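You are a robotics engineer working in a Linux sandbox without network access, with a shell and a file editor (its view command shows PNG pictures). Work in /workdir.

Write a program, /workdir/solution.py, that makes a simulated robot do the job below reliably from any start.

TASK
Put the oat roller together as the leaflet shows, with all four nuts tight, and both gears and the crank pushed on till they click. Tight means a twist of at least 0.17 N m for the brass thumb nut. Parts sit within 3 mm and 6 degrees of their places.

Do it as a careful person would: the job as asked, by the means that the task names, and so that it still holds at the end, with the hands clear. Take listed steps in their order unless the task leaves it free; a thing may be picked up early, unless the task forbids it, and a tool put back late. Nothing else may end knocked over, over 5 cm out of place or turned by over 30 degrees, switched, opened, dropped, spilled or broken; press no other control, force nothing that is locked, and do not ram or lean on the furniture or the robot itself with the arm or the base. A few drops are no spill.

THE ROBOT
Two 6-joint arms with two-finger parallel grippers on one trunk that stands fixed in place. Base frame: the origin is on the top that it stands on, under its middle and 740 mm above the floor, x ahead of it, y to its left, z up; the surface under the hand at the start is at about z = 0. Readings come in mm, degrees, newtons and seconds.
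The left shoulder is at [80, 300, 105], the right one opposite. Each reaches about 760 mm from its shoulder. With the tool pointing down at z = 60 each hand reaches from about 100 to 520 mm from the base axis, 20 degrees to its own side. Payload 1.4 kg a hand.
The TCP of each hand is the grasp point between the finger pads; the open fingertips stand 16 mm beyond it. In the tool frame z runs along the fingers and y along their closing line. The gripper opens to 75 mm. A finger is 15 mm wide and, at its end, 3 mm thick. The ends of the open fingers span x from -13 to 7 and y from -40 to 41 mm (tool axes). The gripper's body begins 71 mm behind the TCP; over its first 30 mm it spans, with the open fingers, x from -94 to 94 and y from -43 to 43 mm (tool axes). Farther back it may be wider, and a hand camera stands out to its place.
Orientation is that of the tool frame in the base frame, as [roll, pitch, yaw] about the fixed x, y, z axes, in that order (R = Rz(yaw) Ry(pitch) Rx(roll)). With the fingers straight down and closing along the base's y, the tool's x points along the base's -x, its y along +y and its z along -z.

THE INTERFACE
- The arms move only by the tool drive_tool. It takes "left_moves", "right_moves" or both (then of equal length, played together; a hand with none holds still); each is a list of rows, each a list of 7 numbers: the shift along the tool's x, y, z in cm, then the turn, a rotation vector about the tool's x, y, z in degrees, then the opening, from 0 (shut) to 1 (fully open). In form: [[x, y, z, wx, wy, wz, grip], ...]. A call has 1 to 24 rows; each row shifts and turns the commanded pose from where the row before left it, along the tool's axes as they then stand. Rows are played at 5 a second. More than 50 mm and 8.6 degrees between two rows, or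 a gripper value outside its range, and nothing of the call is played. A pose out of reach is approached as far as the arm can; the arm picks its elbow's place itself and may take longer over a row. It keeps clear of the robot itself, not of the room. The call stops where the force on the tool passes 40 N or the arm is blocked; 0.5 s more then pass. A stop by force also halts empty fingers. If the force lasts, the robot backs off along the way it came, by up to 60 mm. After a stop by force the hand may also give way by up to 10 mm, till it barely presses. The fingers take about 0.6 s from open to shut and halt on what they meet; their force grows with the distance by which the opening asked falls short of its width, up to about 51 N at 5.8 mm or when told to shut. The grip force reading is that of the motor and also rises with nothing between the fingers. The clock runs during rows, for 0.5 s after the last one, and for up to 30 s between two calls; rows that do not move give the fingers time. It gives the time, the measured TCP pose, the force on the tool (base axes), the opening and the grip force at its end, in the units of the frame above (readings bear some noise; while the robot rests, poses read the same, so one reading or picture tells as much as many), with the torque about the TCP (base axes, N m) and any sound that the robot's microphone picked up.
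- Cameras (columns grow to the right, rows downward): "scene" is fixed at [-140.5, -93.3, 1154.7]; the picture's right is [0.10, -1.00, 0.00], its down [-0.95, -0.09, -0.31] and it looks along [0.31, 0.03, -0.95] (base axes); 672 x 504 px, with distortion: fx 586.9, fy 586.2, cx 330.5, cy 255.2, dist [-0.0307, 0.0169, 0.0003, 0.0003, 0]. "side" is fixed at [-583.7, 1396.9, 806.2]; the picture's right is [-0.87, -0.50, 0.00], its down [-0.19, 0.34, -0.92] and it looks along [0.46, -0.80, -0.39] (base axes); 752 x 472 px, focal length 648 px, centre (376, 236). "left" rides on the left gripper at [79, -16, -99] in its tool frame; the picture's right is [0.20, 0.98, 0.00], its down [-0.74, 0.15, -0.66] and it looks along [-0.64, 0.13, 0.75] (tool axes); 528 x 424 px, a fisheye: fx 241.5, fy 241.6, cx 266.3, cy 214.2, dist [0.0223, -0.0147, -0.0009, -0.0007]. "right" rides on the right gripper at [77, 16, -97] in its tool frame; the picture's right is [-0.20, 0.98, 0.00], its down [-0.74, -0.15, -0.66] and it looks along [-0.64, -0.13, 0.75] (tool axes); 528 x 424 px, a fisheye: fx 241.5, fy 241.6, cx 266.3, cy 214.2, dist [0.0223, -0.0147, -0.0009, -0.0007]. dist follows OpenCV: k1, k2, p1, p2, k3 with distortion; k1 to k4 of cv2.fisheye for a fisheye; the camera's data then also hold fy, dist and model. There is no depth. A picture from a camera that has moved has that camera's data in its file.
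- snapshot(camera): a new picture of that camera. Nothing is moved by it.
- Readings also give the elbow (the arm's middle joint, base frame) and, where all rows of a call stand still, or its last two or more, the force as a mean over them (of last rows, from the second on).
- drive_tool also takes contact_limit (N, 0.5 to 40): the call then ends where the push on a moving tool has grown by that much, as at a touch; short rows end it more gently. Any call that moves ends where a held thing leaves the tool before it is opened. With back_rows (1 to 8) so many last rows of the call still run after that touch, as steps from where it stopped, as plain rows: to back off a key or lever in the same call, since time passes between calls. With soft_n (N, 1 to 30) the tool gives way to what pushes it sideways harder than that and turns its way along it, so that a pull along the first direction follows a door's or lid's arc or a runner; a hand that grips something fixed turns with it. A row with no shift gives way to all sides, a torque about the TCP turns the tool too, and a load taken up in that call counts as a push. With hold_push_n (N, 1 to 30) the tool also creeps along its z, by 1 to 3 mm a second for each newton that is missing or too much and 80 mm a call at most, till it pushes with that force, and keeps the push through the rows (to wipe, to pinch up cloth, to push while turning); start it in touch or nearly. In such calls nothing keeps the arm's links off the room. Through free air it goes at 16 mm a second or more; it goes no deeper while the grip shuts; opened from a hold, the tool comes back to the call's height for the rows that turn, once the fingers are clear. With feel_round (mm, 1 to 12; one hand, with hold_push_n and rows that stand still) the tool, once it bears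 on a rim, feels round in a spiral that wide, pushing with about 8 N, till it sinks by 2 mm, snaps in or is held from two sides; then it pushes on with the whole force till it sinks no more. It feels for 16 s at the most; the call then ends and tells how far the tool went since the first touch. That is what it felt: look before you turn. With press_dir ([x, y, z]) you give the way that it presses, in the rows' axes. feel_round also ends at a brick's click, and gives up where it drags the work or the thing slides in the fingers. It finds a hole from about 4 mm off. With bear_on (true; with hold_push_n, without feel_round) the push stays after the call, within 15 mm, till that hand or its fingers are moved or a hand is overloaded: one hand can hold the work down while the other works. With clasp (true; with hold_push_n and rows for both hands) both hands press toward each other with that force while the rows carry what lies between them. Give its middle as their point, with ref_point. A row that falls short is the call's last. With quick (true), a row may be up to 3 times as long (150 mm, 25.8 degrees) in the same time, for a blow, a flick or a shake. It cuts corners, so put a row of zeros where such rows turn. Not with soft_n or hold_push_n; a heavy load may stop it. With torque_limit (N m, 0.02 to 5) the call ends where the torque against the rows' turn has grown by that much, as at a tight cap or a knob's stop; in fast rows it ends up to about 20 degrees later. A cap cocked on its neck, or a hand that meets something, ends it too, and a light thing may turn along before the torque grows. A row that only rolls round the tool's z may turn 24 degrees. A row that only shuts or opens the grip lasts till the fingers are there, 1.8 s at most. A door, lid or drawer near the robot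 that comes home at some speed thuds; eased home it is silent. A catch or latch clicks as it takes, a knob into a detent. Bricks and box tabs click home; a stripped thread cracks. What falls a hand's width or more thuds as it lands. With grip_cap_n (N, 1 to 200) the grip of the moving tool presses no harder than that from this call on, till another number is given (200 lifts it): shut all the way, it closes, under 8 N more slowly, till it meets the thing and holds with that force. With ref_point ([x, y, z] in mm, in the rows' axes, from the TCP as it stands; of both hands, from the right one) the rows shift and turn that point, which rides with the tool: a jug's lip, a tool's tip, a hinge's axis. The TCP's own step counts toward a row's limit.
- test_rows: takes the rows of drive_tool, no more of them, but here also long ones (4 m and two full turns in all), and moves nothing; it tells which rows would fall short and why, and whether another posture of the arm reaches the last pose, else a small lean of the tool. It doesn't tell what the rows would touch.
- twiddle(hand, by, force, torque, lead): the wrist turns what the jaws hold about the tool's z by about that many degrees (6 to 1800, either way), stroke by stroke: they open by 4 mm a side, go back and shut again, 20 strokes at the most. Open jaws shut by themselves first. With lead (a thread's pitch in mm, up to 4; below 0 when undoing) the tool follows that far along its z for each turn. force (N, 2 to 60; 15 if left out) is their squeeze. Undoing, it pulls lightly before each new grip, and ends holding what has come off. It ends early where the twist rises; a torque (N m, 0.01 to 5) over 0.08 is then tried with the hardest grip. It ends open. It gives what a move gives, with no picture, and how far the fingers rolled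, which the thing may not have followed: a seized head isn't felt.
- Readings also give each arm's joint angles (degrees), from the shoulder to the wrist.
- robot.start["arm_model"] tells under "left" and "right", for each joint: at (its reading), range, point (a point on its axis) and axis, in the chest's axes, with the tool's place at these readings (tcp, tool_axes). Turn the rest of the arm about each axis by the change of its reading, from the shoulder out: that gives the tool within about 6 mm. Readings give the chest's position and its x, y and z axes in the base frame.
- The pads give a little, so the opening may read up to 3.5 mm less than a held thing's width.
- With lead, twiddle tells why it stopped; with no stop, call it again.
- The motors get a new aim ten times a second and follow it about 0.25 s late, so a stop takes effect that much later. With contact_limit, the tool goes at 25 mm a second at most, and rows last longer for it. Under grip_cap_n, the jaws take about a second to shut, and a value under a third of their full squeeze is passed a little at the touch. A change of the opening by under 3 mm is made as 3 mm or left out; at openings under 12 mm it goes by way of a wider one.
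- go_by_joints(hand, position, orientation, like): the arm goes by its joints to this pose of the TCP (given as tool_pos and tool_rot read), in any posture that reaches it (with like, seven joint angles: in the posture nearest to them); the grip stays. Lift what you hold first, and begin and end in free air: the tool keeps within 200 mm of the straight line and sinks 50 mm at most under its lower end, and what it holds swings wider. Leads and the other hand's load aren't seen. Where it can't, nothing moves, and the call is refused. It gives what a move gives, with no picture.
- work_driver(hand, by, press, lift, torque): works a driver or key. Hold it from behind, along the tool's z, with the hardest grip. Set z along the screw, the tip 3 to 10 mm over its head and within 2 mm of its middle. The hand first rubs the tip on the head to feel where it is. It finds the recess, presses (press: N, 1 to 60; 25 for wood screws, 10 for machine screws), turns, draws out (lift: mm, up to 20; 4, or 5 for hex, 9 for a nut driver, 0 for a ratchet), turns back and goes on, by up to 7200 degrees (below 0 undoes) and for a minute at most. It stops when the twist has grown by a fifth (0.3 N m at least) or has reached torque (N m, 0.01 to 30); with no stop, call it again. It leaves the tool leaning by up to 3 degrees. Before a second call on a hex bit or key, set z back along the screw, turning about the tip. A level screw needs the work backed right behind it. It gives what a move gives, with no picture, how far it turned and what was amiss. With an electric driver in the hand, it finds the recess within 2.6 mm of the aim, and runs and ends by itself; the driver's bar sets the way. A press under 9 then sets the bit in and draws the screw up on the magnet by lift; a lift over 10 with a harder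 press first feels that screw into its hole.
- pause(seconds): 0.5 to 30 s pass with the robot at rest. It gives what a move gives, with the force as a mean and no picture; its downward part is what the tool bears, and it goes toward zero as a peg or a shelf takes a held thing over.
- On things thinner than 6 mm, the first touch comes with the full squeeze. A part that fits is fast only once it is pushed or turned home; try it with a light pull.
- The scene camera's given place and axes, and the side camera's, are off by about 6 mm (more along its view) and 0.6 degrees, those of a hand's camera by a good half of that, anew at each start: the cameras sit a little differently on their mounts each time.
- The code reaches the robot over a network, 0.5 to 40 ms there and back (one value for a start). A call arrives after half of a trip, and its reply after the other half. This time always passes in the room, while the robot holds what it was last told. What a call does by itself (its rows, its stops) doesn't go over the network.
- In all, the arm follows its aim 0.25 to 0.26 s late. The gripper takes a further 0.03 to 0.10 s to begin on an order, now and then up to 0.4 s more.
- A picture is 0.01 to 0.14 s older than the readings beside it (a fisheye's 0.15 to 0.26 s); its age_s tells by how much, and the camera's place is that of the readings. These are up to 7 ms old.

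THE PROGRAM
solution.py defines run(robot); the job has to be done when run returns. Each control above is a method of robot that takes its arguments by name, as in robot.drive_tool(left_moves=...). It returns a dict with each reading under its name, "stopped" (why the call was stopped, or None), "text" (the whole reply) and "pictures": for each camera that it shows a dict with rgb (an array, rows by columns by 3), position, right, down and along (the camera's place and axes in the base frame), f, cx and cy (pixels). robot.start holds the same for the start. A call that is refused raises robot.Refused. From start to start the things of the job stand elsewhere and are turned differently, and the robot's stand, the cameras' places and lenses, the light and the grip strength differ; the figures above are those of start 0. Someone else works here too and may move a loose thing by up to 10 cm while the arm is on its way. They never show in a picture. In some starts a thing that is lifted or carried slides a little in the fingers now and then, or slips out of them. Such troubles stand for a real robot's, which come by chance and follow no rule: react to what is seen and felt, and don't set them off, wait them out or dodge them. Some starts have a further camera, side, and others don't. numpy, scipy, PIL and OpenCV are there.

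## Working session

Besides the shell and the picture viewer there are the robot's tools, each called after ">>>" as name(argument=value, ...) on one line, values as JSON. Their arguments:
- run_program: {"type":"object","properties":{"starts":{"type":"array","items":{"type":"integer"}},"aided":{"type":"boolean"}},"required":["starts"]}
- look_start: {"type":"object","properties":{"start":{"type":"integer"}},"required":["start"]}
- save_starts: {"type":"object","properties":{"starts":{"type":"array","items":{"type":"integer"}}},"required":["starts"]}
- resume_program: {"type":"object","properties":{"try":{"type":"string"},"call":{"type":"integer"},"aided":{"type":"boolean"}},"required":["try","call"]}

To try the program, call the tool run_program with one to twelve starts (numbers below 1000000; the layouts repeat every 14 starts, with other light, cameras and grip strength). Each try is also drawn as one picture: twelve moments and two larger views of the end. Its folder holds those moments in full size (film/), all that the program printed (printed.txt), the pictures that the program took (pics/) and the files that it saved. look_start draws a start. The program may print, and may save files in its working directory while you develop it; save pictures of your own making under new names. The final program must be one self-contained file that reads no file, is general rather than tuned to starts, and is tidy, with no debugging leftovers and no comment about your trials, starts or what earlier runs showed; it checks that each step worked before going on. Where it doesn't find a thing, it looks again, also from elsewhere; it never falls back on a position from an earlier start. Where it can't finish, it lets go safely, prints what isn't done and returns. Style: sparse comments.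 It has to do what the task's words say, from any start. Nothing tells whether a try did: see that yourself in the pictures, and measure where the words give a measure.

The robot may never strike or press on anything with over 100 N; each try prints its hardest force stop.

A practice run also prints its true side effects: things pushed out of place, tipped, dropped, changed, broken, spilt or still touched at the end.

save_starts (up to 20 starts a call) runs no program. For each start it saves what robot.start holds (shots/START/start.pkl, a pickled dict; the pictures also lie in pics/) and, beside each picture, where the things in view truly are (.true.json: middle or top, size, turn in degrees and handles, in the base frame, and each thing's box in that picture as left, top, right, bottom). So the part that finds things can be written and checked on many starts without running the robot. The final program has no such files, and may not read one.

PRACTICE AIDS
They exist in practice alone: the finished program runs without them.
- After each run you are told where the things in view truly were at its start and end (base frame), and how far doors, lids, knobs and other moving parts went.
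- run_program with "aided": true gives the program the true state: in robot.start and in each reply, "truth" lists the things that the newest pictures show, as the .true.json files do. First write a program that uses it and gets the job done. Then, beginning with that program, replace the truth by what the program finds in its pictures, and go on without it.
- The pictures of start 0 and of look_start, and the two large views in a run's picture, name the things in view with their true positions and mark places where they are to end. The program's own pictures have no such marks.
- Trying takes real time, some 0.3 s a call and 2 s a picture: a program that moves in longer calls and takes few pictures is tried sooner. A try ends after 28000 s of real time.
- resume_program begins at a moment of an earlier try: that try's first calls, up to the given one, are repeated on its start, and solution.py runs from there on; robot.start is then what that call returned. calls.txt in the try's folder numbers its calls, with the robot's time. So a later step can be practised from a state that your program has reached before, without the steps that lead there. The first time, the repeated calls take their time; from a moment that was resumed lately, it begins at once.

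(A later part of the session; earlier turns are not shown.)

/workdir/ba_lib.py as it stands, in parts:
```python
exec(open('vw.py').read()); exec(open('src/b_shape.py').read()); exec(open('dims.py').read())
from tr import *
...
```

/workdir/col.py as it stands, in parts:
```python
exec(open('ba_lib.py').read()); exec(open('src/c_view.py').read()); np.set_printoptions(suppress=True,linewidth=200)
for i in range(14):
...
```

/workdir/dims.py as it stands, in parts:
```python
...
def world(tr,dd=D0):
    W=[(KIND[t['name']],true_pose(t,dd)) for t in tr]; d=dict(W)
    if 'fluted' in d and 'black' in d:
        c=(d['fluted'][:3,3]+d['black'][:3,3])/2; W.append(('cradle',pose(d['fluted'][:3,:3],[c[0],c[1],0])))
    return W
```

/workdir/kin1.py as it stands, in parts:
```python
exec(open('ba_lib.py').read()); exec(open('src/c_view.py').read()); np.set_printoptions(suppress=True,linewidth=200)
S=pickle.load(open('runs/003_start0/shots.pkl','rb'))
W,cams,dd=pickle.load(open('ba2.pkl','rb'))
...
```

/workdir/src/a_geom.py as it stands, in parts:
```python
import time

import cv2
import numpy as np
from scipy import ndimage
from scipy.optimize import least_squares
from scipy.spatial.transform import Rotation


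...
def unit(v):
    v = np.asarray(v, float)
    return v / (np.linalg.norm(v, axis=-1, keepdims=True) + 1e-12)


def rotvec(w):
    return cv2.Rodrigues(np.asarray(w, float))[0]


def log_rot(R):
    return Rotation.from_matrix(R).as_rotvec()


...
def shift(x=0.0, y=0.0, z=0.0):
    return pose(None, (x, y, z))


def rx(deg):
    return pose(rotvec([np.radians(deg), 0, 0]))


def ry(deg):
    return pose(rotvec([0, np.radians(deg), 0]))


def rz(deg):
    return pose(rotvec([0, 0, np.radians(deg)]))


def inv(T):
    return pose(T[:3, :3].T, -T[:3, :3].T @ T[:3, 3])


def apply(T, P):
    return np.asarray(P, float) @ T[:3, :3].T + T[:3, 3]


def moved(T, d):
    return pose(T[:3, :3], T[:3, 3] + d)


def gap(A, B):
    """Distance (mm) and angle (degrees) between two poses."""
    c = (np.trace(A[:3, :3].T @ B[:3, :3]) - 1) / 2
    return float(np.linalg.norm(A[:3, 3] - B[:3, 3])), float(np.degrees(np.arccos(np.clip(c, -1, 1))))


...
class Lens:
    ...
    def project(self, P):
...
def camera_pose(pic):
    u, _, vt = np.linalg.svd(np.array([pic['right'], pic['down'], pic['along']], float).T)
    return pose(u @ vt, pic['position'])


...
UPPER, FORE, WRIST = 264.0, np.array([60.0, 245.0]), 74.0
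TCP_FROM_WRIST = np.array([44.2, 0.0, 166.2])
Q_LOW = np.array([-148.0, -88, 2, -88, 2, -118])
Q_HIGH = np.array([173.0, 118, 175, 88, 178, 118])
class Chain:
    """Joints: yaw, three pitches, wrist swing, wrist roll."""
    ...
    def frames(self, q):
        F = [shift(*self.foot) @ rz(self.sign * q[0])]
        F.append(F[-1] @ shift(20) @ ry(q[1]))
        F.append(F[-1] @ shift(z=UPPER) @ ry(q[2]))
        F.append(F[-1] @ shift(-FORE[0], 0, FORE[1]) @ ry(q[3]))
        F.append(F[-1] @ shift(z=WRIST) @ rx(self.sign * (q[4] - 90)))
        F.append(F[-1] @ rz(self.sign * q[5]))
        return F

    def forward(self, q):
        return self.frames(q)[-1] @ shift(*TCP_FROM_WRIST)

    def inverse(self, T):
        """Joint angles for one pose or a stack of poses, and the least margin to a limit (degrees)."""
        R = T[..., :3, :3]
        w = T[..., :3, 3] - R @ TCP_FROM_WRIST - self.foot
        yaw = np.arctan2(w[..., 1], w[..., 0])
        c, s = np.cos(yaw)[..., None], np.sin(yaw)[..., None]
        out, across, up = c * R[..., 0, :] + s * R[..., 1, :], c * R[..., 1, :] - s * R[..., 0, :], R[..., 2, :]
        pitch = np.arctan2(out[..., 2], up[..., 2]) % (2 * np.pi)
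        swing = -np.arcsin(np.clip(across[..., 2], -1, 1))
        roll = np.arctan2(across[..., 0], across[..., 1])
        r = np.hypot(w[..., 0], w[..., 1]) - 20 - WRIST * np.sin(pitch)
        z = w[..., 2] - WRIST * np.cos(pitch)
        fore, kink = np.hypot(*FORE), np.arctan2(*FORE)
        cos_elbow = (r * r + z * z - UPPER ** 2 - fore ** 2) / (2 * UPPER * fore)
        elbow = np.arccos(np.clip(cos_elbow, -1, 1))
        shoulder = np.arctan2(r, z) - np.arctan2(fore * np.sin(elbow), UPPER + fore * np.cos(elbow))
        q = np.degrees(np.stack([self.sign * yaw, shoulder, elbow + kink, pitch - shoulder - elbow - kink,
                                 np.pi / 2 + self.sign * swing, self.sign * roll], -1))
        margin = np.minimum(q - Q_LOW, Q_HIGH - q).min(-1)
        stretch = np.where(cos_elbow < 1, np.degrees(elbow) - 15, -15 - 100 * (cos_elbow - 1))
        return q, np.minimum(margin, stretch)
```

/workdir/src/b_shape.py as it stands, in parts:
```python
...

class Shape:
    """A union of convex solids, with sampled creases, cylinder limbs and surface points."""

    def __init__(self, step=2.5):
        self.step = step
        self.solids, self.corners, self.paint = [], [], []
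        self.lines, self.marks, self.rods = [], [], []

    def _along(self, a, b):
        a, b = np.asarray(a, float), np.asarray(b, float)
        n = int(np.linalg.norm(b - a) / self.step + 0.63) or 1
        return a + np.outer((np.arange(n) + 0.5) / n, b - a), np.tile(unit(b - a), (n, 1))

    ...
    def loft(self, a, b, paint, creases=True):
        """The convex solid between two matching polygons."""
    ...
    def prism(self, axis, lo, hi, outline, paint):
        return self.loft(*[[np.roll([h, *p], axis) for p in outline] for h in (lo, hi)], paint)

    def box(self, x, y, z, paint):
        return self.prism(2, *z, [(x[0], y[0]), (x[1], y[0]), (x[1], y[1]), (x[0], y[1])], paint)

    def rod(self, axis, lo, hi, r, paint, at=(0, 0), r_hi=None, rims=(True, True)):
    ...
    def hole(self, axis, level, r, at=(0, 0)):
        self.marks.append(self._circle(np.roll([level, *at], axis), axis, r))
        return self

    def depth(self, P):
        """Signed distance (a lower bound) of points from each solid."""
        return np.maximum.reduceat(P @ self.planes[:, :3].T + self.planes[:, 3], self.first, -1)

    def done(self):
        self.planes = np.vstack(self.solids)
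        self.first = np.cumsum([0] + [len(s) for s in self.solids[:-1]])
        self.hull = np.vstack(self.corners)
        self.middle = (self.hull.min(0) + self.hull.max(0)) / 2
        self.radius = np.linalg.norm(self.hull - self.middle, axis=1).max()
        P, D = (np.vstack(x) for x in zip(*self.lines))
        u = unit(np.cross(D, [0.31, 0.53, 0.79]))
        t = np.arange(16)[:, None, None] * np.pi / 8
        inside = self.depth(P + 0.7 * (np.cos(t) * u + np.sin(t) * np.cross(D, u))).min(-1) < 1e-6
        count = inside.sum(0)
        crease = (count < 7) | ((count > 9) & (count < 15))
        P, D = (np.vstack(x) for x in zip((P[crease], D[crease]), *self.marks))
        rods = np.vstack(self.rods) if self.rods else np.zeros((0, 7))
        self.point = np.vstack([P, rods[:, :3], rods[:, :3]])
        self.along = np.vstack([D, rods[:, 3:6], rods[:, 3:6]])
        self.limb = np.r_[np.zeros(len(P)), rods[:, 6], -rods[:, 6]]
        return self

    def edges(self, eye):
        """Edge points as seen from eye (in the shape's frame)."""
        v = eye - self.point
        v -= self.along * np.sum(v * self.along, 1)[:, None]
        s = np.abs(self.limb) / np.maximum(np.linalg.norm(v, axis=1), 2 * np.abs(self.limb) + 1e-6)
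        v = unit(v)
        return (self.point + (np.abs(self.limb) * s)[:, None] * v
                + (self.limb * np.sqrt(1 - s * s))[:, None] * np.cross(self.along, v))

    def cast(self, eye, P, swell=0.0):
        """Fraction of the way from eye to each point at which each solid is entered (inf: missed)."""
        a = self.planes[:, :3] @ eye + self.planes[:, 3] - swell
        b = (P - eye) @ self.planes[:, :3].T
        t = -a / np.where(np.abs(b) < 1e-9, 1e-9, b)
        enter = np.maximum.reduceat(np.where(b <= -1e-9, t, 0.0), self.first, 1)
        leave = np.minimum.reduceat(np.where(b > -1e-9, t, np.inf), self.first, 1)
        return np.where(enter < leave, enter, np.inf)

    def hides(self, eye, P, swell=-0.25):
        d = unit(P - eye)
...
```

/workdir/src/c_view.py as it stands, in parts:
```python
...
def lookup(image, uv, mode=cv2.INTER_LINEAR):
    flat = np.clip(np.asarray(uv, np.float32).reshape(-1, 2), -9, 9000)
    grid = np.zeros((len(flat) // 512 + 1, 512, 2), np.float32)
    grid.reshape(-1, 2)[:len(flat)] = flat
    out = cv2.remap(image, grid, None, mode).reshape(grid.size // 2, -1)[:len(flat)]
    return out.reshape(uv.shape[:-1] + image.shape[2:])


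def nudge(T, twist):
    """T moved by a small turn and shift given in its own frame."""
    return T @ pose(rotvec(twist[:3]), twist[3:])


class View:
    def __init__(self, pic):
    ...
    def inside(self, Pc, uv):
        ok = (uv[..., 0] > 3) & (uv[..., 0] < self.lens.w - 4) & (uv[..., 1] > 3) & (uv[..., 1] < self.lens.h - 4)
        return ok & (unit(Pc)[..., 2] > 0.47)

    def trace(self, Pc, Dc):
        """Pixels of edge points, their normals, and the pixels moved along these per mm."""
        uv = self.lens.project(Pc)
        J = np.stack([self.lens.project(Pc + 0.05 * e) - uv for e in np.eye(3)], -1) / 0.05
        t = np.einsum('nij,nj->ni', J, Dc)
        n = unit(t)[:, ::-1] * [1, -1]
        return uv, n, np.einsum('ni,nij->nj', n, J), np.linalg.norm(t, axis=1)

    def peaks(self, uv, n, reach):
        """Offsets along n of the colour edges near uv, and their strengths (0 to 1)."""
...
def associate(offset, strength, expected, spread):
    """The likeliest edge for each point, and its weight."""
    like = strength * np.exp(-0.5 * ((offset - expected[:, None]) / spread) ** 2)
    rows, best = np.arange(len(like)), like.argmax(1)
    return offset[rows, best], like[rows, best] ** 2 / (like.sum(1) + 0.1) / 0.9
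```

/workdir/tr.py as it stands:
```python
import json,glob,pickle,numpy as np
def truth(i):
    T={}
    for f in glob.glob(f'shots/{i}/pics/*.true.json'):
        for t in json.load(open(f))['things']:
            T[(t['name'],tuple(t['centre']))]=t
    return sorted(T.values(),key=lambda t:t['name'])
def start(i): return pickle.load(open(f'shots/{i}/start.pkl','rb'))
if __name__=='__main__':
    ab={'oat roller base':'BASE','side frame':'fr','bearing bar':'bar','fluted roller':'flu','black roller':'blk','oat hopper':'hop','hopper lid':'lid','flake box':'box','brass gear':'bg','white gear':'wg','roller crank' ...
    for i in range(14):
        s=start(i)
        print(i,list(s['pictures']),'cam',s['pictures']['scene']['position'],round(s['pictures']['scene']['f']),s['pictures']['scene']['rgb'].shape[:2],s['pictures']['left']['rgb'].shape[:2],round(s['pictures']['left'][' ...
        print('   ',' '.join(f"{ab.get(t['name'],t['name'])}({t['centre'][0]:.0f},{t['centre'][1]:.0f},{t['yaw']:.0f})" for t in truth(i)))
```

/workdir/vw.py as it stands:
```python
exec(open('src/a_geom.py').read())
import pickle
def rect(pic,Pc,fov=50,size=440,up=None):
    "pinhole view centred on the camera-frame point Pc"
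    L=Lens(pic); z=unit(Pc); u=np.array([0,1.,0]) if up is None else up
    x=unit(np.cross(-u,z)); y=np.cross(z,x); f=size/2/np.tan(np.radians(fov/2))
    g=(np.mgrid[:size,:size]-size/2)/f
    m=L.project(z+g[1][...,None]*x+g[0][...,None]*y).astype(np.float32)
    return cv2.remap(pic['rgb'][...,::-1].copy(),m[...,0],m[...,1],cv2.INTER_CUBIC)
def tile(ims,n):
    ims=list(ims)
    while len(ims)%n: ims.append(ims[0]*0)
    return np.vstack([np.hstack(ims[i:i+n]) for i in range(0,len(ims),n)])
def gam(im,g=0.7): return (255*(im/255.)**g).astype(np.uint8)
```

```bash
cd /workdir
python3 - <<'E'
s=open('src/b_shape.py').read()
s=s.replace('''        self.limb = np.r_[np.zeros(len(P)), rods[:, 6], -rods[:, 6]]
        return self
''','''        self.limb = np.r_[np.zeros(len(P)), rods[:, 6], -rods[:, 6]]
        return self

    @cached_property
    def skin(self):
        """Points on the outer surface, some 3 mm apart, and the paint at each."""
        points, paints = [], []
        for corners, paint in zip(self.corners, self.paint):
            a, b = np.split(corners, 2)
            a2, b2 = np.roll(a, -1, 0), np.roll(b, -1, 0)
            quads = list(zip(a, a2, b, b2))
            quads += [(p, q, cap.mean(0), cap.mean(0)) for cap, cap2 in ((a, a2), (b, b2)) for p, q in zip(cap, cap2)]
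            for p, q, r, s in quads:
                u = np.linspace(0, 1, int(max(np.linalg.norm(q - p), np.linalg.norm(s - r)) / 2) + 2)[:, None]
                v = np.linspace(0, 1, int(np.linalg.norm(r - p) / 2) + 2)[:, None, None]
                points.append(((1 - v) * (p + u * (q - p)) + v * (r + u * (s - r))).reshape(-1, 3))
                paints.append(np.full(len(points[-1]), PAINTS.index(paint)))
        P, paints = np.vstack(points), np.concatenate(paints)
        keep = np.unique(np.round(P / 3).astype(int), axis=0, return_index=True)[1]
        keep = keep[self.depth(P[keep]).min(1) > -0.3]
        return P[keep], paints[keep]
''')
s=s.replace('''class Shape:''','''PAINTS = ('table', 'dark', 'green', 'red', 'brass', 'white', 'steel', 'wood')


class Shape:''')
open('src/b_shape.py','w').write(s)
s=open('src/a_geom.py').read()
s=s.replace('''import time

import cv2
import numpy as np
from scipy import ndimage
from scipy.optimize import least_squares
from scipy.spatial.transform import Rotation
''','''from functools import cached_property, lru_cache
from itertools import product

import cv2
import numpy as np
from scipy.linalg import block_diag
from scipy.spatial import cKDTree
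from scipy.spatial.transform import Rotation
''')
s=s.replace('''def rx(deg):
    return pose(rotvec([np.radians(deg), 0, 0]))


def ry(deg):
    return pose(rotvec([0, np.radians(deg), 0]))


def rz(deg):
    return pose(rotvec([0, 0, np.radians(deg)]))


def inv(T):
    return pose(T[:3, :3].T, -T[:3, :3].T @ T[:3, 3])


def apply(T, P):
    return np.asarray(P, float) @ T[:3, :3].T + T[:3, 3]


def moved(T, d):
    return pose(T[:3, :3], T[:3, 3] + d)
''','''def turn(axis, deg):
    a = np.radians(deg)
    i, j = (axis + 1) % 3, (axis + 2) % 3
    T = np.zeros(np.shape(a) + (4, 4))
    T[..., axis, axis] = T[..., 3, 3] = 1
    T[..., i, i] = T[..., j, j] = np.cos(a)
    T[..., j, i] = np.sin(a)
    T[..., i, j] = -T[..., j, i]
    return T


def rx(deg):
    return turn(0, deg)


def ry(deg):
    return turn(1, deg)


def rz(deg):
    return turn(2, deg)


def inv(T):
    return np.linalg.inv(T)


def apply(T, P):
    P = np.asarray(P, float)
    if T.ndim == 2:
        return P @ T[:3, :3].T + T[:3, 3]
    return P @ np.swapaxes(T[..., :3, :3], -1, -2) + (T[..., None, :3, 3] if P.ndim > 1 else T[..., :3, 3])


def moved(T, d):
    T = T.copy()
    T[..., :3, 3] += d
    return T


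def nudge(T, twist):
    """T moved by a small turn and shift given in its own frame."""
    return T @ pose(rotvec(twist[:3]), twist[3:])


def twist_of(T):
    return np.r_[log_rot(T[:3, :3]), T[:3, 3]]


def adjoint(T):
    R = T[:3, :3]
    return np.block([[R, np.zeros((3, 3))], [np.cross(T[:3, 3], R.T).T, R]])
''')
s=s.replace('''        F = [shift(*self.foot) @ rz(self.sign * q[0])]''','''        q = np.moveaxis(np.asarray(q, float), -1, 0)
        F = [shift(*self.foot) @ rz(self.sign * q[0])]''')
open('src/a_geom.py','w').write(s)
s=open('src/c_view.py').read()
s=s.replace('''def nudge(T, twist):
    """T moved by a small turn and shift given in its own frame."""
    return T @ pose(rotvec(twist[:3]), twist[3:])


''','')
open('src/c_view.py','w').write(s)
s=open('vw.py').read()
open('vw.py','w').write(s.replace('import pickle','import pickle\nfrom scipy.optimize import least_squares'))
E
cat > src/d_parts.py <<'E'


# ---------------------------------------------------------------- the kit
# Kit frame: origin under the middle of the base, x along the rollers toward the gears, y toward the back stop.

PLATE, FRAME_TOP, BAR_TOP, STUD_TOP, SHAFT_Z = 18.0, 100.0, 110.0, 124.0, 94.5
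STUD_X, STUD_Y, ROLLER_Y = 39.0, 42.0, 16.0
STUDS = [(a * STUD_X, b * STUD_Y) for a in (-1, 1) for b in (-1, 1)]


def add_walls(s, lo, hi, wall, paint):
    def ring(x, y, z):
        return [(-x, -y, z), (x, -y, z), (x, y, z), (-x, y, z)]
    loops = [(ring(x, y, z), ring(x - wall, y - wall, z)) for x, y, z in (lo, hi)]
    for k in range(4):
        s.loft(*[[out[k - 1], out[k], inner[k], inner[k - 1]] for out, inner in loops], paint)


@lru_cache(None)
def shape_of(kind):
    s = Shape(1.5 if kind in ('nut', 'white gear', 'brass gear') else 2.5)
    if kind == 'base':
        s.box((-85, 85), (-72, 72), (0, PLATE), 'dark').box((-26, 26), (59.5, 66), (PLATE, 30), 'dark')
        for at in STUDS:
            s.rod(2, PLATE, STUD_TOP, 2.9, 'steel', at)
    elif kind == 'frame':
        s.box((-7.9, 7.9), (-54, 54), (0, 71.5), 'green').box((7.9, 22), (-54, 54), (0, 6), 'green')
        s.prism(0, -7.9, 7.9, [(-10.5, 71.5), (10.5, 71.5), (10.5, 80), (8.5, 82), (-8.5, 82), (-10.5, 80)], 'green')
        for a in (-1, 1):
            s.prism(0, -7.9, 7.9, [(a * 21.5, 71.5), (a * 54, 71.5), (a * 54, 82), (a * 23.5, 82), (a * 21.5, 80)], 'green')
            s.hole(2, 82, 3.9, (0, a * STUD_Y))
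    elif kind == 'bar':
        s.box((-8, 8), (-54, 54), (0, 9.8), 'steel').rod(2, 9.8, 21, 2.3, 'steel')
        s.hole(2, 9.8, 3.8, (0, -STUD_Y)).hole(2, 9.8, 3.8, (0, STUD_Y))
    elif kind == 'nut':
        s.rod(2, 4, 15, 11.75, 'brass').hole(2, 15, 3.1)
    elif kind == 'white gear':
        s.rod(2, 0, 12, 17.6, 'white').hole(2, 12, 3.8).hole(2, 0, 3.8)
    elif kind == 'brass gear':
        s.rod(2, 0, 12, 14.2, 'brass').hole(2, 12, 5).hole(2, 0, 5)
    elif kind == 'fluted roller':
        s.rod(0, -30, 30, 15.5, 'steel').rod(0, -46, -30, 4.9, 'steel').rod(0, 30, 72, 4.9, 'steel')
    elif kind == 'black roller':
        s.rod(0, -30, 30, 15.5, 'dark').rod(0, -46, -30, 4.9, 'steel').rod(0, 30, 48, 4.9, 'steel')
        s.rod(0, 48, 58.5, 4, 'steel')
    elif kind == 'crank':
        s.rod(0, 0, 17, 10.8, 'green').hole(0, 0, 5).box((11.2, 17), (-6.5, 6.5), (-55, 0), 'green')
        s.rod(0, 11.2, 17, 6.5, 'green', (0, -55)).rod(0, 21, 58, 11, 'wood', (0, -55), rims=(False, False))
        s.rod(0, 58, 61, 11, 'wood', (0, -55), 8, rims=(False, True))
    elif kind == 'hopper':
        levels = [(30, 20.6, 0), (30, 20.6, 26), (54, 46, 66), (54, 46, 76)]
        for lo, hi in zip(levels, levels[1:]):
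            add_walls(s, lo, hi, 3, 'white')
        for a in (-1, 1):
            s.box((a * 30, a * 47), (-20, 20), (0, 4.5), 'white').hole(2, 4.5, 3.6, (a * STUD_X, 0))
    elif kind == 'lid':
        s.box((-56, 56), (-48, 48), (6, 10.8), 'red').box((-49, 49), (-41, 41), (0, 6), 'red').rod(2, 15, 33, 12.5, 'red')
    elif kind == 'box':
        add_walls(s, (29, 58.4, 0), (29, 58.4, 40), 4.4, 'wood')
        s.box((-25, 25), (-55, 55), (0, 4), 'wood').rod(1, -77.5, -62.5, 9.4, 'red', (22, 0))
        s.rod(1, -62.5, -58.4, 5.5, 'red', (22, 0))
    elif kind == 'cradle':
        s.box((-50, 50), (-48, 48), (0, 4), 'wood')
        for x in ((-44, -34), (34, 44)):
            s.box(x, (-48, 48), (4, 20.5), 'wood')
            for y in ((-48, -37.4), (-22.6, 22.6), (37.4, 48)):
                s.box(x, y, (20.5, 29.5), 'wood')
    elif kind == 'leaflet':
        s.step = 8
        s.prism(1, -213, 213, [(0, 0), (263, 152), (0, 152)], 'white')
    return s.done()


ROUND = ('nut', 'white gear', 'brass gear')
ROLLERS = ('fluted roller', 'black roller')
COUNT = {'base': 1, 'leaflet': 1, 'lid': 1, 'hopper': 1, 'frame': 2, 'box': 1, 'cradle': 1, 'crank': 1,
         'bar': 2, 'white gear': 1, 'brass gear': 1, 'nut': 4}
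WEIGHT = {'frame': 4.0, 'bar': 1.3, 'fluted roller': 2.0, 'black roller': 1.0, 'hopper': 0.8, 'lid': 0.8,
          'box': 0.6, 'crank': 0.6}


# ---------------------------------------------------------------- the hand (tool frame)

FINGER = [(15.4, 5.5, -5, 0, 3.1, 3.1), (0, 5.7, -18.4, 0, 5.4, 5), (-30.6, 6.5, -46, 2, 14.5, 4), (-60, 6.1, -80, 3.6, 28, 15)]
FINGER_BULK = [(16, 7, -7, 0, 3.2, 3.2), (0, 7, -21, 0, 5.8, 5.8), (-31, 7.5, -49, 0, 15, 12), (-71, 8, -94, 0, 32, 30)]


def camera_mount(sign):
    R = np.array([[-sign * 0.2029, -0.7385, -0.6430], [0.9792, -sign * 0.1531, -sign * 0.1331], [0, -0.6566, 0.7542]])
    u, _, vt = np.linalg.svd(R)
    return pose(u @ vt, (79.0, sign * 16.4, -99.5))


def add_fingers(s, sections, opening):
    for side in (-1, 1):
        loops = [[(x, side * (opening / 2 + y), z) for x, y in ((front, inner), (front, outer), (back, rear), (back, inner))]
                 for z, front, back, inner, outer, rear in sections]
        for a, b in zip(loops, loops[1:]):
            s.loft(a, b, 'dark', False)
            s.marks += [s._along(p, q) for p, q in zip(a, b)]
        s.marks += [s._along(loops[0][k], loops[0][k - 1]) for k in range(4)]
    s.lines = s.marks[:1]


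@lru_cache(64)
def finger_shape(opening):
    s = Shape(1.5)
    add_fingers(s, FINGER, opening)
    return s.done()


@lru_cache(256)
def hand_shape(opening, sign=None):
    """The room that the hand takes; with sign, that arm's camera is included."""
    s = Shape(20)
    add_fingers(s, FINGER_BULK, opening)
    half = max(45, opening / 2 + 32)
    s.box((-94, 8), (-half, half), (-84, -62), 'dark').box((-88, 0), (-48, 48), (-100, -84), 'dark')
    s.rod(2, -200, -100, 33, 'dark', (-44, 0))
    if sign:
        y = sign * 16.4
        s.box((60, 99), (y - 17, y + 17), (-120, -82), 'dark').box((-20, 70), sorted((-sign * 8, y + sign * 7)), (-124, -96), 'dark')
    return s.done()
E
cat > src/e_world.py <<'E'


# ---------------------------------------------------------------- what is known: one Kalman filter for arms, cameras and things

def spread(turn_deg, shift_mm):
    return np.r_[np.radians(np.broadcast_to(turn_deg, 3)), np.broadcast_to(shift_mm, 3)].astype(float)


class Thing:
    """A rigid thing; rel is its pose on its parent (a hand, another thing, or the table if None)."""

    def __init__(self, world, kind, rel):
        self.kind, self.shape = kind, shape_of(kind)
        self.at = world.add(np.ones(6))
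        self.rel, self.parent = rel, None
        self.fitted = self.lost = False
        self.match = None

    @property
    def pose(self):
        return self.rel if self.parent is None else self.parent.pose @ self.rel

    @property
    def middle(self):
        return apply(self.pose, self.shape.middle)

    def jacobian(self, size):
        J = np.zeros((6, size)) if self.parent is None else adjoint(inv(self.rel)) @ self.parent.jacobian(size)
        J[:, self.at] += np.eye(6)
        return J

    def save(self):
        return self.rel

    def correct(self, saved, dx):
        self.rel = nudge(saved, dx[self.at])


class Track:
    """The edges of one shape that a picture should show."""

    def __init__(self, view, thing, Z, blockers):
        self.view, self.thing, self.shape = view, thing, thing.shape
        eye = inv(Z)[:3, 3]
        P = self.shape.edges(eye)
        Pc = apply(Z, P)
        shown = np.flatnonzero(view.inside(Pc, view.lens.project(Pc)))
        for shape, B, swell in [(self.shape, Z, -0.25)] + blockers:
            if len(shown):
                I = inv(B)
                shown = shown[~shape.hides(I[:3, 3], apply(I, Pc[shown]), swell)]
        self.shown = shown
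        self.slop = np.zeros(6)
        if len(shown):
            self.lay(Z)

    def lay(self, Z):
        self.Z = Z
        self.P = self.shape.edges(inv(Z)[:3, 3])[self.shown]
        self.uv, self.n, g, length = self.view.trace(apply(Z, self.P), self.shape.along[self.shown] @ Z[:3, :3].T)
        g = g @ Z[:3, :3]
        self.J = np.c_[np.cross(self.P, g), g]
        self.share = np.minimum(length * self.shape.step / 3, 1)

    def measure(self, Z, reach):
        self.lay(Z)
        self.offset, self.strength = self.view.peaks(self.uv, self.n, reach)

    def normal_equations(self, change, blur):
        offset, w = associate(self.offset, self.strength, self.J @ change, blur)
        self.hit = w * (np.abs(offset - self.J @ change) < 1.0)
        w = w * self.share / (0.3 + 0.4 * blur * blur)
        return self.J.T @ (self.J * w[:, None]), self.J.T @ (w * offset)

    @property
    def quality(self):
        return float(np.minimum(self.hit * 1.6, 1) @ self.share / self.share.sum())

    def slide(self, limit, rng):
        """A sample of the edge points: pixels, doubled normal angles, and how the pixels move with the pose."""
        i = rng.permutation(len(self.P))[:limit]
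        J = np.stack([self.view.lens.project(apply(nudge(self.Z, e), self.P[i])) - self.uv[i] for e in np.eye(6) * 1e-3], -1)
        n = self.n[i]
        return self.uv[i], np.c_[n[:, 0] ** 2 - n[:, 1] ** 2, 2 * n[:, 0] * n[:, 1]] * self.share[i, None], J * 1e3


class FingerTrack(Track):
    """The outline of the dark fingers against whatever lies behind them."""

    def __init__(self, view, hand, Z):
        self.view, self.thing, self.shape = view, hand, finger_shape(round(hand.opening, 1))
        self.shown, self.slop = np.arange(len(self.shape.point)), np.zeros(6)
        self.lay(Z)
        eye, d = inv(Z)[:3, 3], unit(self.J[:, 3:])
        a, b = (self.shape.hides(eye, eye + (self.P + k * d - eye) * 3, 0) for k in (0.7, -0.7))
        self.shown = np.flatnonzero((a != b) & (self.uv[:, 1] < 270))
        self.outward = np.where(a, -1, 1)[self.shown, None, None]
        self.lay(Z)

    def measure(self, Z, reach):
        super().measure(Z, reach)
        n, grey = self.n[:, None], self.view.soft.mean(2)
        inner, outer = (lookup(grey, self.uv[:, None] + self.offset[..., None] * n + k * self.outward * n) for k in (-2, 2))
        self.strength = self.strength * (outer > 1.3 * inner)


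def root(S):
    values, vectors = np.linalg.eigh(S)
    return vectors * np.sqrt(np.maximum(values, 0))


def search(view, uv, angle, J, rng, count=3000):
    """The best few of the unit-normal draws g that move the edge pixels uv by J g."""
    def score(G, blur):
        field = lookup(view.field(blur), uv + np.einsum('nij,mj->mni', J, G, optimize=True))
        return np.einsum('mni,ni->m', field, angle) / np.abs(angle).sum() - 0.003 * np.sum(G * G, 1)

    metric = np.einsum('nij,nik->jk', J, J) / len(J)
    G = rng.normal(size=(count, J.shape[2])) * 1.3
    G = G[np.argsort(-score(G, 2.5))[:200]]
    found = []
    while len(G) and len(found) < 5:
        g = G[0]
        G = G[np.einsum('mj,jk,mk->m', G - g, metric, G - g) > 9]
        for size, blur in ((2.0, 2.5), (1.2, 1.2), (0.8, 1.2), (0.5, 1.2)):
            tries = g + rng.normal(size=(150, len(g))) @ root(inv(metric / size ** 2 + 4 * np.eye(len(g)))).T
            tries[0] = g
            scores = score(tries, blur)
            g = tries[scores.argmax()]
        found.append((scores.max(), g))
    return max(found, key=lambda f: f[0])[1]


class World:
    MODEL_ERROR = spread(0.12, 0.15)

    def __init__(self):
        self.P = np.zeros((0, 0))
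        self.things, self.hands, self.eyes = [], [], []
        self.rng = np.random.default_rng(1)

    def add(self, sd):
        start = len(self.P)
        self.P = block_diag(self.P, np.diag(np.square(sd)))
        return slice(start, len(self.P))

    def of(self, *kinds):
        return [t for t in self.things if t.kind in kinds]

    def put(self, thing, rel, parent, sd, axes=None):
        """Sets a thing's pose anew; sd is along the axes of the pose `axes` (given in the thing's frame)."""
        thing.rel, thing.parent, thing.lost = rel, parent, False
        self.P[thing.at, :] = self.P[:, thing.at] = 0
        self.loosen(thing, sd, axes)

    def loosen(self, thing, sd, axes=None):
        A = np.eye(6) if axes is None else adjoint(axes)
        self.P[thing.at, thing.at] += A @ np.diag(np.square(sd)) @ A.T

    def put_on_table(self, thing, T, mm, deg):
        deg = 0.01 if thing.kind in ROUND and abs(T[2, 2]) > 0.9 else deg
        self.put(thing, T, None, spread((0.05, 0.05, deg), (mm, mm, 0.08)), pose(T[:3, :3].T, thing.shape.middle))

    def blockers(self, eye, skip):
        I = inv(eye.camera)
        out = [(t.shape, I @ t.pose, 0.6) for t in self.things if t is not skip and not t.lost]
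        return out + [(hand_shape(round(h.opening)), I @ h.pose, 0.5 if h is eye else 12) for h in self.hands]

    def tracks(self, view, eye, things):
        I = inv(eye.camera)
        out = []
        for t in things:
            if not t.lost and t.kind != 'leaflet' and np.linalg.norm(apply(I, t.middle)) < eye.sight:
                track = Track(view, t, I @ t.pose, self.blockers(eye, t))
                if len(track.shown) > 10 and track.share.sum() > 8:
                    out.append(track)
        return out

    def linearise(self, eye, tracks):
        size, I = len(self.P), inv(eye.camera)
        Jc = eye.camera_jacobian(size)
        Zs = [I @ t.thing.pose for t in tracks]
        return Zs, np.vstack([t.thing.jacobian(size) - adjoint(inv(Z)) @ Jc for t, Z in zip(tracks, Zs)])

    def solve(self, eye, tracks, state, schedule):
        """Iterated update; state holds the saved estimate and the correction so far."""
        saved, dx = state
        R = block_diag(*[adjoint(shift(*t.shape.middle)) @ np.diag(self.MODEL_ERROR ** 2)
                         @ adjoint(shift(*t.shape.middle)).T for t in tracks])
        for reach, blur in schedule:
            Zs, A = self.linearise(eye, tracks)
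            S = A @ self.P @ A.T + R
            for t, Z in zip(tracks, Zs):
                t.measure(nudge(Z, t.slop), reach)
            y = y0 = A @ dx + np.concatenate([t.slop for t in tracks])
            for _ in range(3):
                H, b = zip(*[t.normal_equations(d, blur) for t, d in zip(tracks, (y - y0).reshape(-1, 6))])
                H = block_diag(*H)
                gain = inv(np.eye(len(S)) + H @ S)
                u = gain @ (np.concatenate(b) + H @ y0)
                y = S @ u
            dx[:] = self.P @ A.T @ u
            for t, slop in zip(tracks, (R @ u).reshape(-1, 6)):
                t.slop = slop
            self.correct(saved, dx)
        B = self.P @ A.T
        return B @ gain @ H @ B.T

    def correct(self, saved, dx):
        for item, value in saved:
            item.correct(value, dx)

    def seek(self, view, eye, tracks, state, P):
        """A coarse search over what the covariance P leaves open; True if that was more than a pixel or two."""
        A = self.linearise(eye, tracks)[1]
        parts = [t.slide(max(25, 300 // len(tracks)), self.rng) for t in tracks]
        L = root(P)
        J = np.concatenate([p[2] @ a for p, a in zip(parts, np.split(A @ L, len(tracks)))])
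        _, sizes, ways = np.linalg.svd(J.reshape(-1, len(L)) / np.sqrt(len(J)), full_matrices=False)
        if sizes[0] < 1.3:
            return False
        ways = ways[:6].T
        g = search(view, np.vstack([p[0] for p in parts]), np.vstack([p[1] for p in parts]), J @ ways, self.rng)
        state[1][:] += L @ ways @ g
        self.correct(*state)
        return True

    def observe(self, eye, view, things=None, fingers=False):
        """Updates everything from one picture; each thing's match says how well it showed (None: not in view)."""
        things = self.things if things is None else things
        state = [(x, x.save()) for x in self.things + self.eyes], np.zeros(len(self.P))
        own = np.zeros(len(self.P), bool)
        for t in self.things:
            t.match, own[t.at] = None, True
        tracks = self.tracks(view, eye, things)
        fixed = [t for t in tracks if t.thing.parent is not eye]
        if fixed:
            P = self.P - self.P[:, own] @ np.linalg.solve(self.P[np.ix_(own, own)] + 1e-10 * np.eye(own.sum()), self.P[own])
            if self.seek(view, eye, fixed, state, P if eye.settled else self.P):
                tracks = self.tracks(view, eye, things)
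        sought = False
        for t in tracks:
            at, P = t.thing.at, np.zeros_like(self.P)
            P[at, at] = self.P[at, at]
            if eye.settled or t.thing.parent is eye:
                sought |= self.seek(view, eye, [t], state, P)
        if sought:
            tracks = self.tracks(view, eye, things)
        extra = [FingerTrack(view, eye, inv(eye.camera) @ eye.pose)] if fingers else []
        if not tracks + extra:
            return []
        wide = [(12, 6), (9, 4), (7, 3)] if not eye.settled else []
        self.solve(eye, tracks + extra, state, wide + [(5, 2), (4, 1.3), (3, 0.9)])
        for t in tracks:
            t.thing.match = t.quality
        good = [t for t in tracks if t.quality > 0.38] + [t for t in extra if t.quality > 0.5]
        if good:
            self.P -= self.solve(eye, good, state, [(3, 0.9), (3, 0.7)])
            self.P = (self.P + self.P.T) / 2
        else:
            self.correct(state[0], 0 * state[1])
        return tracks + extra


class FixedEye:
    sight, settled = 3000.0, False

    def __init__(self, world, pic):
        self.camera = camera_pose(pic)
        self.at = world.add(spread(0.6, (5, 5, 12)))
        world.eyes.append(self)

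    def camera_jacobian(self, size):
        J = np.zeros((6, size))
        J[:, self.at] = np.eye(6)
        return J

    def save(self):
        return self.camera

    def correct(self, saved, dx):
        self.camera = nudge(saved, dx[self.at])


class ArmModel:
    """Where an arm truly is for given readings: the errors of its mount, its joints and its camera."""
    CAMERA, STAND, ZERO, SAG, GAIN, PLAY = (slice(6 * i, 6 * i + 6) for i in range(6))
    PLAY_SD = np.array([0.05, 0.05, 0.05, 0.1, 0.1, 0.1])
    MID = np.array([0, 10, 100, 60, 90, 0])
    MASSES = ((1, (0, 0, 132), 12), (2, (-50, 0, 120), 10), (3, (-40, 0, 50), 4.5), (4, (0, 0, 30), 4), (5, (14, 0, 71), 6))
    sight = 520.0

    def __init__(self, world, side):
        self.world, self.side, self.chain = world, side, Chain(side)
        self.mount = camera_mount(self.chain.sign)
        self.error = np.zeros(36)
        self.at = world.add(np.r_[spread(0.3, (2, 2, 5)), spread((0.8, 0.8, 0.01), (8, 8, 4)), 1, 1, 1, 3, 3, 3,
                                  0, 0.08, 0.08, 0.5, 0.7, 0.7, np.full(6, 0.3), self.PLAY_SD])
        self.q = self.seen_at = self.MID
        self.opening, self.load, self.looks = 75.0, 0.0, 0
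        world.hands.append(self)
        world.eyes.append(self)

    @property
    def settled(self):
        return self.looks > 1

    def torques(self, q):
        F, sign = self.chain.frames(q), self.chain.sign
        masses = [(k, apply(F[k], p), w) for k, p, w in self.MASSES + ((5, TCP_FROM_WRIST, self.load),)]
        axes = (sign * F[0][..., :3, 2], F[1][..., :3, 1], F[2][..., :3, 1], F[3][..., :3, 1],
                sign * F[4][..., :3, 0], sign * F[5][..., :3, 2])
        out = []
        for j, a in enumerate(axes):
            m = sum(w * (p - F[j][..., :3, 3]) for k, p, w in masses if k >= j) / 1000
            out.append(m[..., 0] * a[..., 1] - m[..., 1] * a[..., 0])
        return np.stack(out, -1)

    def stand(self, e):
        foot = shift(*self.chain.foot[:2])
        return nudge(foot, e[self.STAND]) @ inv(foot)

    def joint_error(self, q, e, torques):
        return e[self.ZERO] + e[self.SAG] * torques + e[self.GAIN] * (q - self.MID) / 100 + e[self.PLAY]

    def links(self, q):
        F = self.chain.frames(q + self.joint_error(q, self.error, self.torques(q)))
        return [self.stand(self.error) @ f for f in F]

    def tool_at(self, q):
        return self.links(q)[-1] @ shift(*TCP_FROM_WRIST)

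    def joints_for(self, T, exact=True):
        """The readings at which the tool is truly at T, and their least margin to a limit."""
        true, margin = self.chain.inverse(inv(self.stand(self.error)) @ T)
        q = true - self.joint_error(true, self.error, 0)
        q = true - self.joint_error(q, self.error, self.torques(q) if exact else np.array([0, 6, 5, 0.3, 0, 0]))
        inner = np.minimum(q - Q_LOW, Q_HIGH - q).min(-1)
        return q, np.where(true[..., 2] < STRAIGHT + 0.01, margin, np.minimum(inner, np.minimum(q[..., 2], true[..., 2]) - STRAIGHT - 8))

    @property
    def pose(self):
        key = self.q.tobytes() + self.error.tobytes() + bytes([int(10 * self.load)])
        if self.__dict__.get('key') != key:
            self.key, self.tool, self.slopes = key, self.tool_at(self.q), None
        return self.tool

    @property
    def camera(self):
        return self.pose @ nudge(self.mount, self.error[self.CAMERA])

    def jacobian(self, size):
        I = inv(self.pose)
        if self.slopes is None:
            torques = self.torques(self.q)
            true, stand = self.q + self.joint_error(self.q, self.error, torques), self.stand(self.error)
            D = I @ stand @ self.chain.forward(true + 1e-3 * np.eye(6))
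            J = np.stack([D[:, 2, 1], D[:, 0, 2], D[:, 1, 0], *D[:, :3, 3].T]) * 1e3
            foot = adjoint(I @ stand @ shift(*self.chain.foot[:2]))
            self.slopes = np.hstack([np.zeros((6, 6)), foot, J, J * torques, J * (self.q - self.MID) / 100, J])
        out = np.zeros((6, size))
        out[:, self.at] = self.slopes
        return out

    def camera_jacobian(self, size):
        J = adjoint(inv(self.camera) @ self.pose) @ self.jacobian(size)
        J[:, self.at.start:self.at.start + 6] += np.eye(6)
        return J

    def forget_play(self, keep):
        at, P = slice(self.at.stop - 6, self.at.stop), self.world.P
        self.error[self.PLAY] *= keep
        P[at, :] *= keep
        P[:, at] *= keep
        P[at, at] += np.diag(self.PLAY_SD ** 2 * (1 - keep * keep))

    def save(self):
        return self.error.copy()

    def correct(self, saved, dx):
        self.error = saved + dx[self.at]
E
python3 - <<'E'
s=open('/workdir/src/a_geom.py').read()
s=s.replace("Q_LOW =","STRAIGHT = float(np.degrees(np.arctan2(*FORE)))\nQ_LOW =",1)
s=s.replace("stretch = np.where(cos_elbow < 1, np.degrees(elbow) - 15, -15 - 100 * (cos_elbow - 1))","stretch = np.where(cos_elbow < 1, np.degrees(elbow) - 8, -8 - 100 * (cos_elbow - 1))")
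open('/workdir/src/a_geom.py','w').write(s)
E
cat > dev.py <<'E'
import glob,pickle,time,json,sys
for f in sorted(glob.glob('/workdir/src/*.py')): exec(compile(open(f).read(),f,'exec'))
from tr import *
np.set_printoptions(suppress=True,linewidth=200,precision=2)
exec(open('/workdir/truthpose.py').read())
def T_of(o,s): return pose(Rotation.from_euler('xyz',o[s+'_tool_rot'],degrees=True).as_matrix(),o[s+'_tool_pos'])
def tile(ims,n):
    ims=list(ims)
    while len(ims)%n: ims.append(ims[0]*0)
    return np.vstack([np.hstack(ims[i:i+n]) for i in range(0,len(ims),n)])
def gam(im,g=0.7): return (255*(im/255.)**g).astype(np.uint8)
E
cat > truthpose.py <<'E'
KIND={'oat roller base':'base','side frame':'frame','bearing bar':'bar','fluted roller':'fluted roller','black roller':'black roller','oat hopper':'hopper','hopper lid':'lid','flake box':'box','brass gear':'brass gear','white gear':'white gear','roller crank':'crank','brass thumb nut':'nut'}
def true_pose(t):
    k=KIND[t['name']]; x,y,z=t['centre']; a=t['yaw']
    if k=='frame': return shift(x,y,0)@rz(a)@shift(-7)
    if k=='box': return shift(x,y,0)@rz(a)@shift(0,10.5)
    if k=='fluted roller': return shift(x,y,25.5)@rz(a+90)@shift(-14)
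    if k=='black roller': return shift(x,y,25.5)@rz(a+90)@shift(-7)
    if k=='crank': return shift(x,y,11)@rz(a-90)@rx(90)@shift(-30.5,0,27.5)
    return shift(x,y,0)@rz(a)
def true_world(tr):
    W=[(KIND[t['name']],true_pose(t)) for t in tr if t['name'] in KIND]; d=dict(W)
    if 'fluted roller' in d and 'black roller' in d:
        c=(d['fluted roller'][:3,3]+d['black roller'][:3,3])/2; W.append(('cradle',pose(d['fluted roller'][:3,:3],[c[0],c[1],0])))
    return W
E
cat > t1.py <<'E'
exec(open('dev.py').read())
S=pickle.load(open('runs/003_start0/shots.pkl','rb'))
tr={ (t['name'],tuple(t['centre'])):t for x in S for t in x['truth']}
W=World(); arms={s:ArmModel(W,s) for s in('left','right')}; rng=np.random.default_rng(0); TW=true_world(list(tr.values()))
for k,T in TW:
    t=Thing(W,k,T); W.things.append(t); W.put_on_table(t,moved(T,np.r_[rng.normal(size=2)*1.5,0]),2,2)
for s in arms: arms[s].q=arms[s].chain.inverse(T_of(start(0),s))[0]
print(np.array([twist_of(inv(T_of(x['o'],x['cam']))@camera_pose(x['pic']))[3:] for x in S[:26]]).std(0))
for i in list(range(15,26))+list(range(10,15))+list(range(41,47))+list(range(26,41))+list(range(47,60)):
    s=S[i]; a=arms[s['cam']]; a.q=a.chain.inverse(T_of(s['o'],a.side))[0]; a.forget_play(0); C=a.camera; t0=time.time()
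    tk=W.observe(a,View(s['pic']),fingers=True); a.looks+=1
    print(i,s['tag'],'%.1fs'%(time.time()-t0),np.round(gap(C,a.camera),1),' '.join(f"{getattr(t.thing,'kind','F')[:3]}{t.quality*100:.0f}" for t in tk))
for a in arms.values(): print(a.error.reshape(6,6)*np.array([[57.3]*3+[1]*3]*2+[[1]*6]*4))
print([np.round(gap(t.pose,T),1).tolist() for t,(k,T) in zip(W.things,TW)])
E
python3 t1.py 2>&1 | tail -70
```

```text
[0.42 0.46 0.47]
15 frame 0.4s [7.9 4.3] bas73 fra84 bar98 bar92 hop76 box80 nut93 nut96 nut95 F86
16 frame 0.4s [2.  0.3] bas74 fra93 bar91 hop78 box65 nut96 nut90 F83
17 frame 0.3s [1.4 0.3] fra76 bar91 bar87 box75 nut94 nut95 F97
18 frame 0.3s [0.7 0.2] bas68 fra88 bar94 fra71 hop73 box72 nut93 F79
19 frame 0.1s [0.6 0.3] fra83 bar97 bar83 nut72 F96
20 frame 0.2s [0.2 0.1] bas73 fra92 bar95 hop78 box64 nut89 nut96 F97
21 nut 0.3s [1.1 0.3] bas90 fra81 bar93 bla79 hop86 box73 nut89 cra84 F93
22 nut 0.3s [0.3 0.2] bas82 fra82 bar90 flu79 bla63 hop73 box74 nut92 cra82 F95
23 nut 0.2s [0.8 0.1] fra79 bar86 bar82 hop99 box83 nut92 nut84 F88
24 box 0.2s [0.9 0.2] hop76 box75 F99
25 box 0.2s [1.1 0.3] fra80 bar91 bar83 box81 nut84 nut79 F73
10 bar 0.2s [0.6 0.1] fra92 bar87 hop77 box71 nut89 F90
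11 bar 0.3s [0.5 0.1] fra72 bar95 hop81 box64 nut90 F84
12 bar 0.2s [0.9 0.1] fra77 bar78 box67 F95
13 bar 0.3s [1.2 0.2] bas71 fra83 bar76 fra70 hop76 box65 nut86 F94
14 bar 0.2s [1.  0.2] fra79 bar73 nut90 F98
41 base 0.5s [10.2  5.6] bas75 fra67 fra90 flu53 bla55 hop78 box68 whi95 nut77 nut89 cra60 F76
42 base 0.4s [1.4 0.1] bas70 fra63 fra88 bla61 hop73 box72 whi90 nut78 nut81 cra59 F93
43 base 0.3s [0.6 0.2] bas73 fra63 fra83 hop81 box68 nut89 nut81 F76
44 base 0.4s [1.6 0.3] bas72 fra75 fra87 flu87 bla68 hop78 lid84 box83 bra86 nut86 nut86 cra75 F99
45 base 0.2s [0.8 0. ] bas73 fra68 fra89 box89 bra60 nut90 nut92 F84
46 base 0.4s [0.4 0.3] bas80 flu67 bla68 hop73 box74 bra83 whi96 cra39 nut95 cra67 F98
26 hopper 0.3s [1.1 0.2] fra81 bar83 hop80 box75 whi86 nut88 F80
27 hopper 0.2s [0.9 0.2] fra97 bar81 hop75 box79 whi83 nut83 F96
28 hopper 0.3s [1.2 0.3] bas70 fra68 bar75 fra81 hop80 box89 nut90 nut92 F94
29 hopper 0.3s [0.7 0.1] bas59 flu77 bla72 hop82 lid74 box87 whi89 cra69 F98
30 hopper 0.3s [1.1 0.3] bas71 fra55 bla59 hop82 box78 bra86 nut85 nut86 cra71 F89
31 hopper 0.2s [0.3 0.1] bar84 hop75 box68 whi90 nut77 F98
32 wgear 0.1s [0.5 0.2] hop98 whi45 F99
33 wgear 0.1s [0.4 0.1] hop84 whi61 F97
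34 wgear 0.2s [0.2 0.1] bas76 bla77 hop82 whi58 cra66 F90
35 rollers 0.3s [0.3 0.1] bas50 flu82 bla60 hop85 lid64 box74 whi94 cra67 F99
36 rollers 0.3s [0.6 0.3] bas53 flu90 bla73 hop76 lid70 box77 whi93 cra73 F98
37 rollers 0.3s [0.4 0.3] bas71 fra77 flu80 bla75 hop73 box81 bra77 whi89 cra63 F95
38 rollers 0.2s [0.7 0.2] flu74 bla68 hop34 lid78 bra56 whi91 cra60 cra67 F99
39 rollers 0.3s [0.4 0.2] bas64 flu73 bla77 hop81 bra64 whi91 cra64 F85
40 rollers 0.2s [1.1 0.3] flu60 bla63 lid67 bra70 whi73 cra75 cra77 F90
47 lid 0.1s [0.7 0.1] lid78 whi92 F99
48 lid 0.1s [0.9 0.2] lid67 whi96 F98
49 lid 0.3s [0.7 0.1] bas87 flu83 bla64 hop81 lid63 bra85 whi79 cra72 F91
50 lid 0.1s [0.3 0.3] lid68 cra67 F99
51 crank 0.2s [0.7 0.3] lid75 cra70 F96
52 crank 0.2s [0.5 0.2] lid86 cra69 F98
53 crank 0.2s [0.7 0.3] bas38 flu67 bla83 lid63 bra94 cra58 cra65 F94
54 crank 0.2s [0.7 0.2] lid82 cra67 F92
55 crank 0.2s [0.1 0.1] bas53 fra17 flu83 lid66 cra61 cra65 F89
56 crank 0.1s [0.4 0.2] cra75 F99
57 bgear 0.3s [0.4 0.1] bas63 fra75 fra96 flu93 bla68 hop78 lid72 bra47 nut75 cra70 F70
58 bgear 0.3s [1.3 0.7] bas62 fra34 flu92 bla73 hop81 box75 bra54 cra76 F94
59 bgear 0.3s [0.8 0.3] bas66 fra84 flu94 bla73 hop83 box100 bra59 nut55 nut47 cra60 F75
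[[-0.22  0.05  0.22 -1.12  1.61 -2.76]
 [-0.22 -1.31 -0.   -5.99 -1.17 -0.21]
 [ 1.01  0.41  0.38 -2.17  3.07 -0.26]
 [ 0.    0.06 -0.03  0.4   0.54 -0.03]
 [ 0.28 -0.02  0.16 -0.09 -0.52 -0.12]
 [ 0.08 -0.   -0.   -0.05 -0.14 -0.01]]
[[ -0.07  -0.15  -0.15  -0.12  -2.7   -8.01]
 [  0.35  -0.68   0.   -13.68   1.39   1.21]
 [  0.33  -0.06  -0.07  -3.52   0.6   -4.  ]
 [  0.     0.08   0.01   0.6    0.07   0.41]
 [ -0.01  -0.39   0.22   0.54  -0.6    0.06]
 [ -0.1    0.07   0.05  -0.13   0.22   0.06]]
[[1.7, 0.1], [1.9, 0.4], [1.5, 0.4], [1.1, 0.1], [2.1, 0.2], [2.1, 0.3], [2.0, 0.2], [0.7, 0.3], [0.8, 0.4], [1.1, 0.7], [1.1, 0.0], [0.3, 0.0], [1.8, 0.5], [1.7, 0.0], [2.0, 0.0], [2.4, 0.0], [2.2, 0.3]]
```

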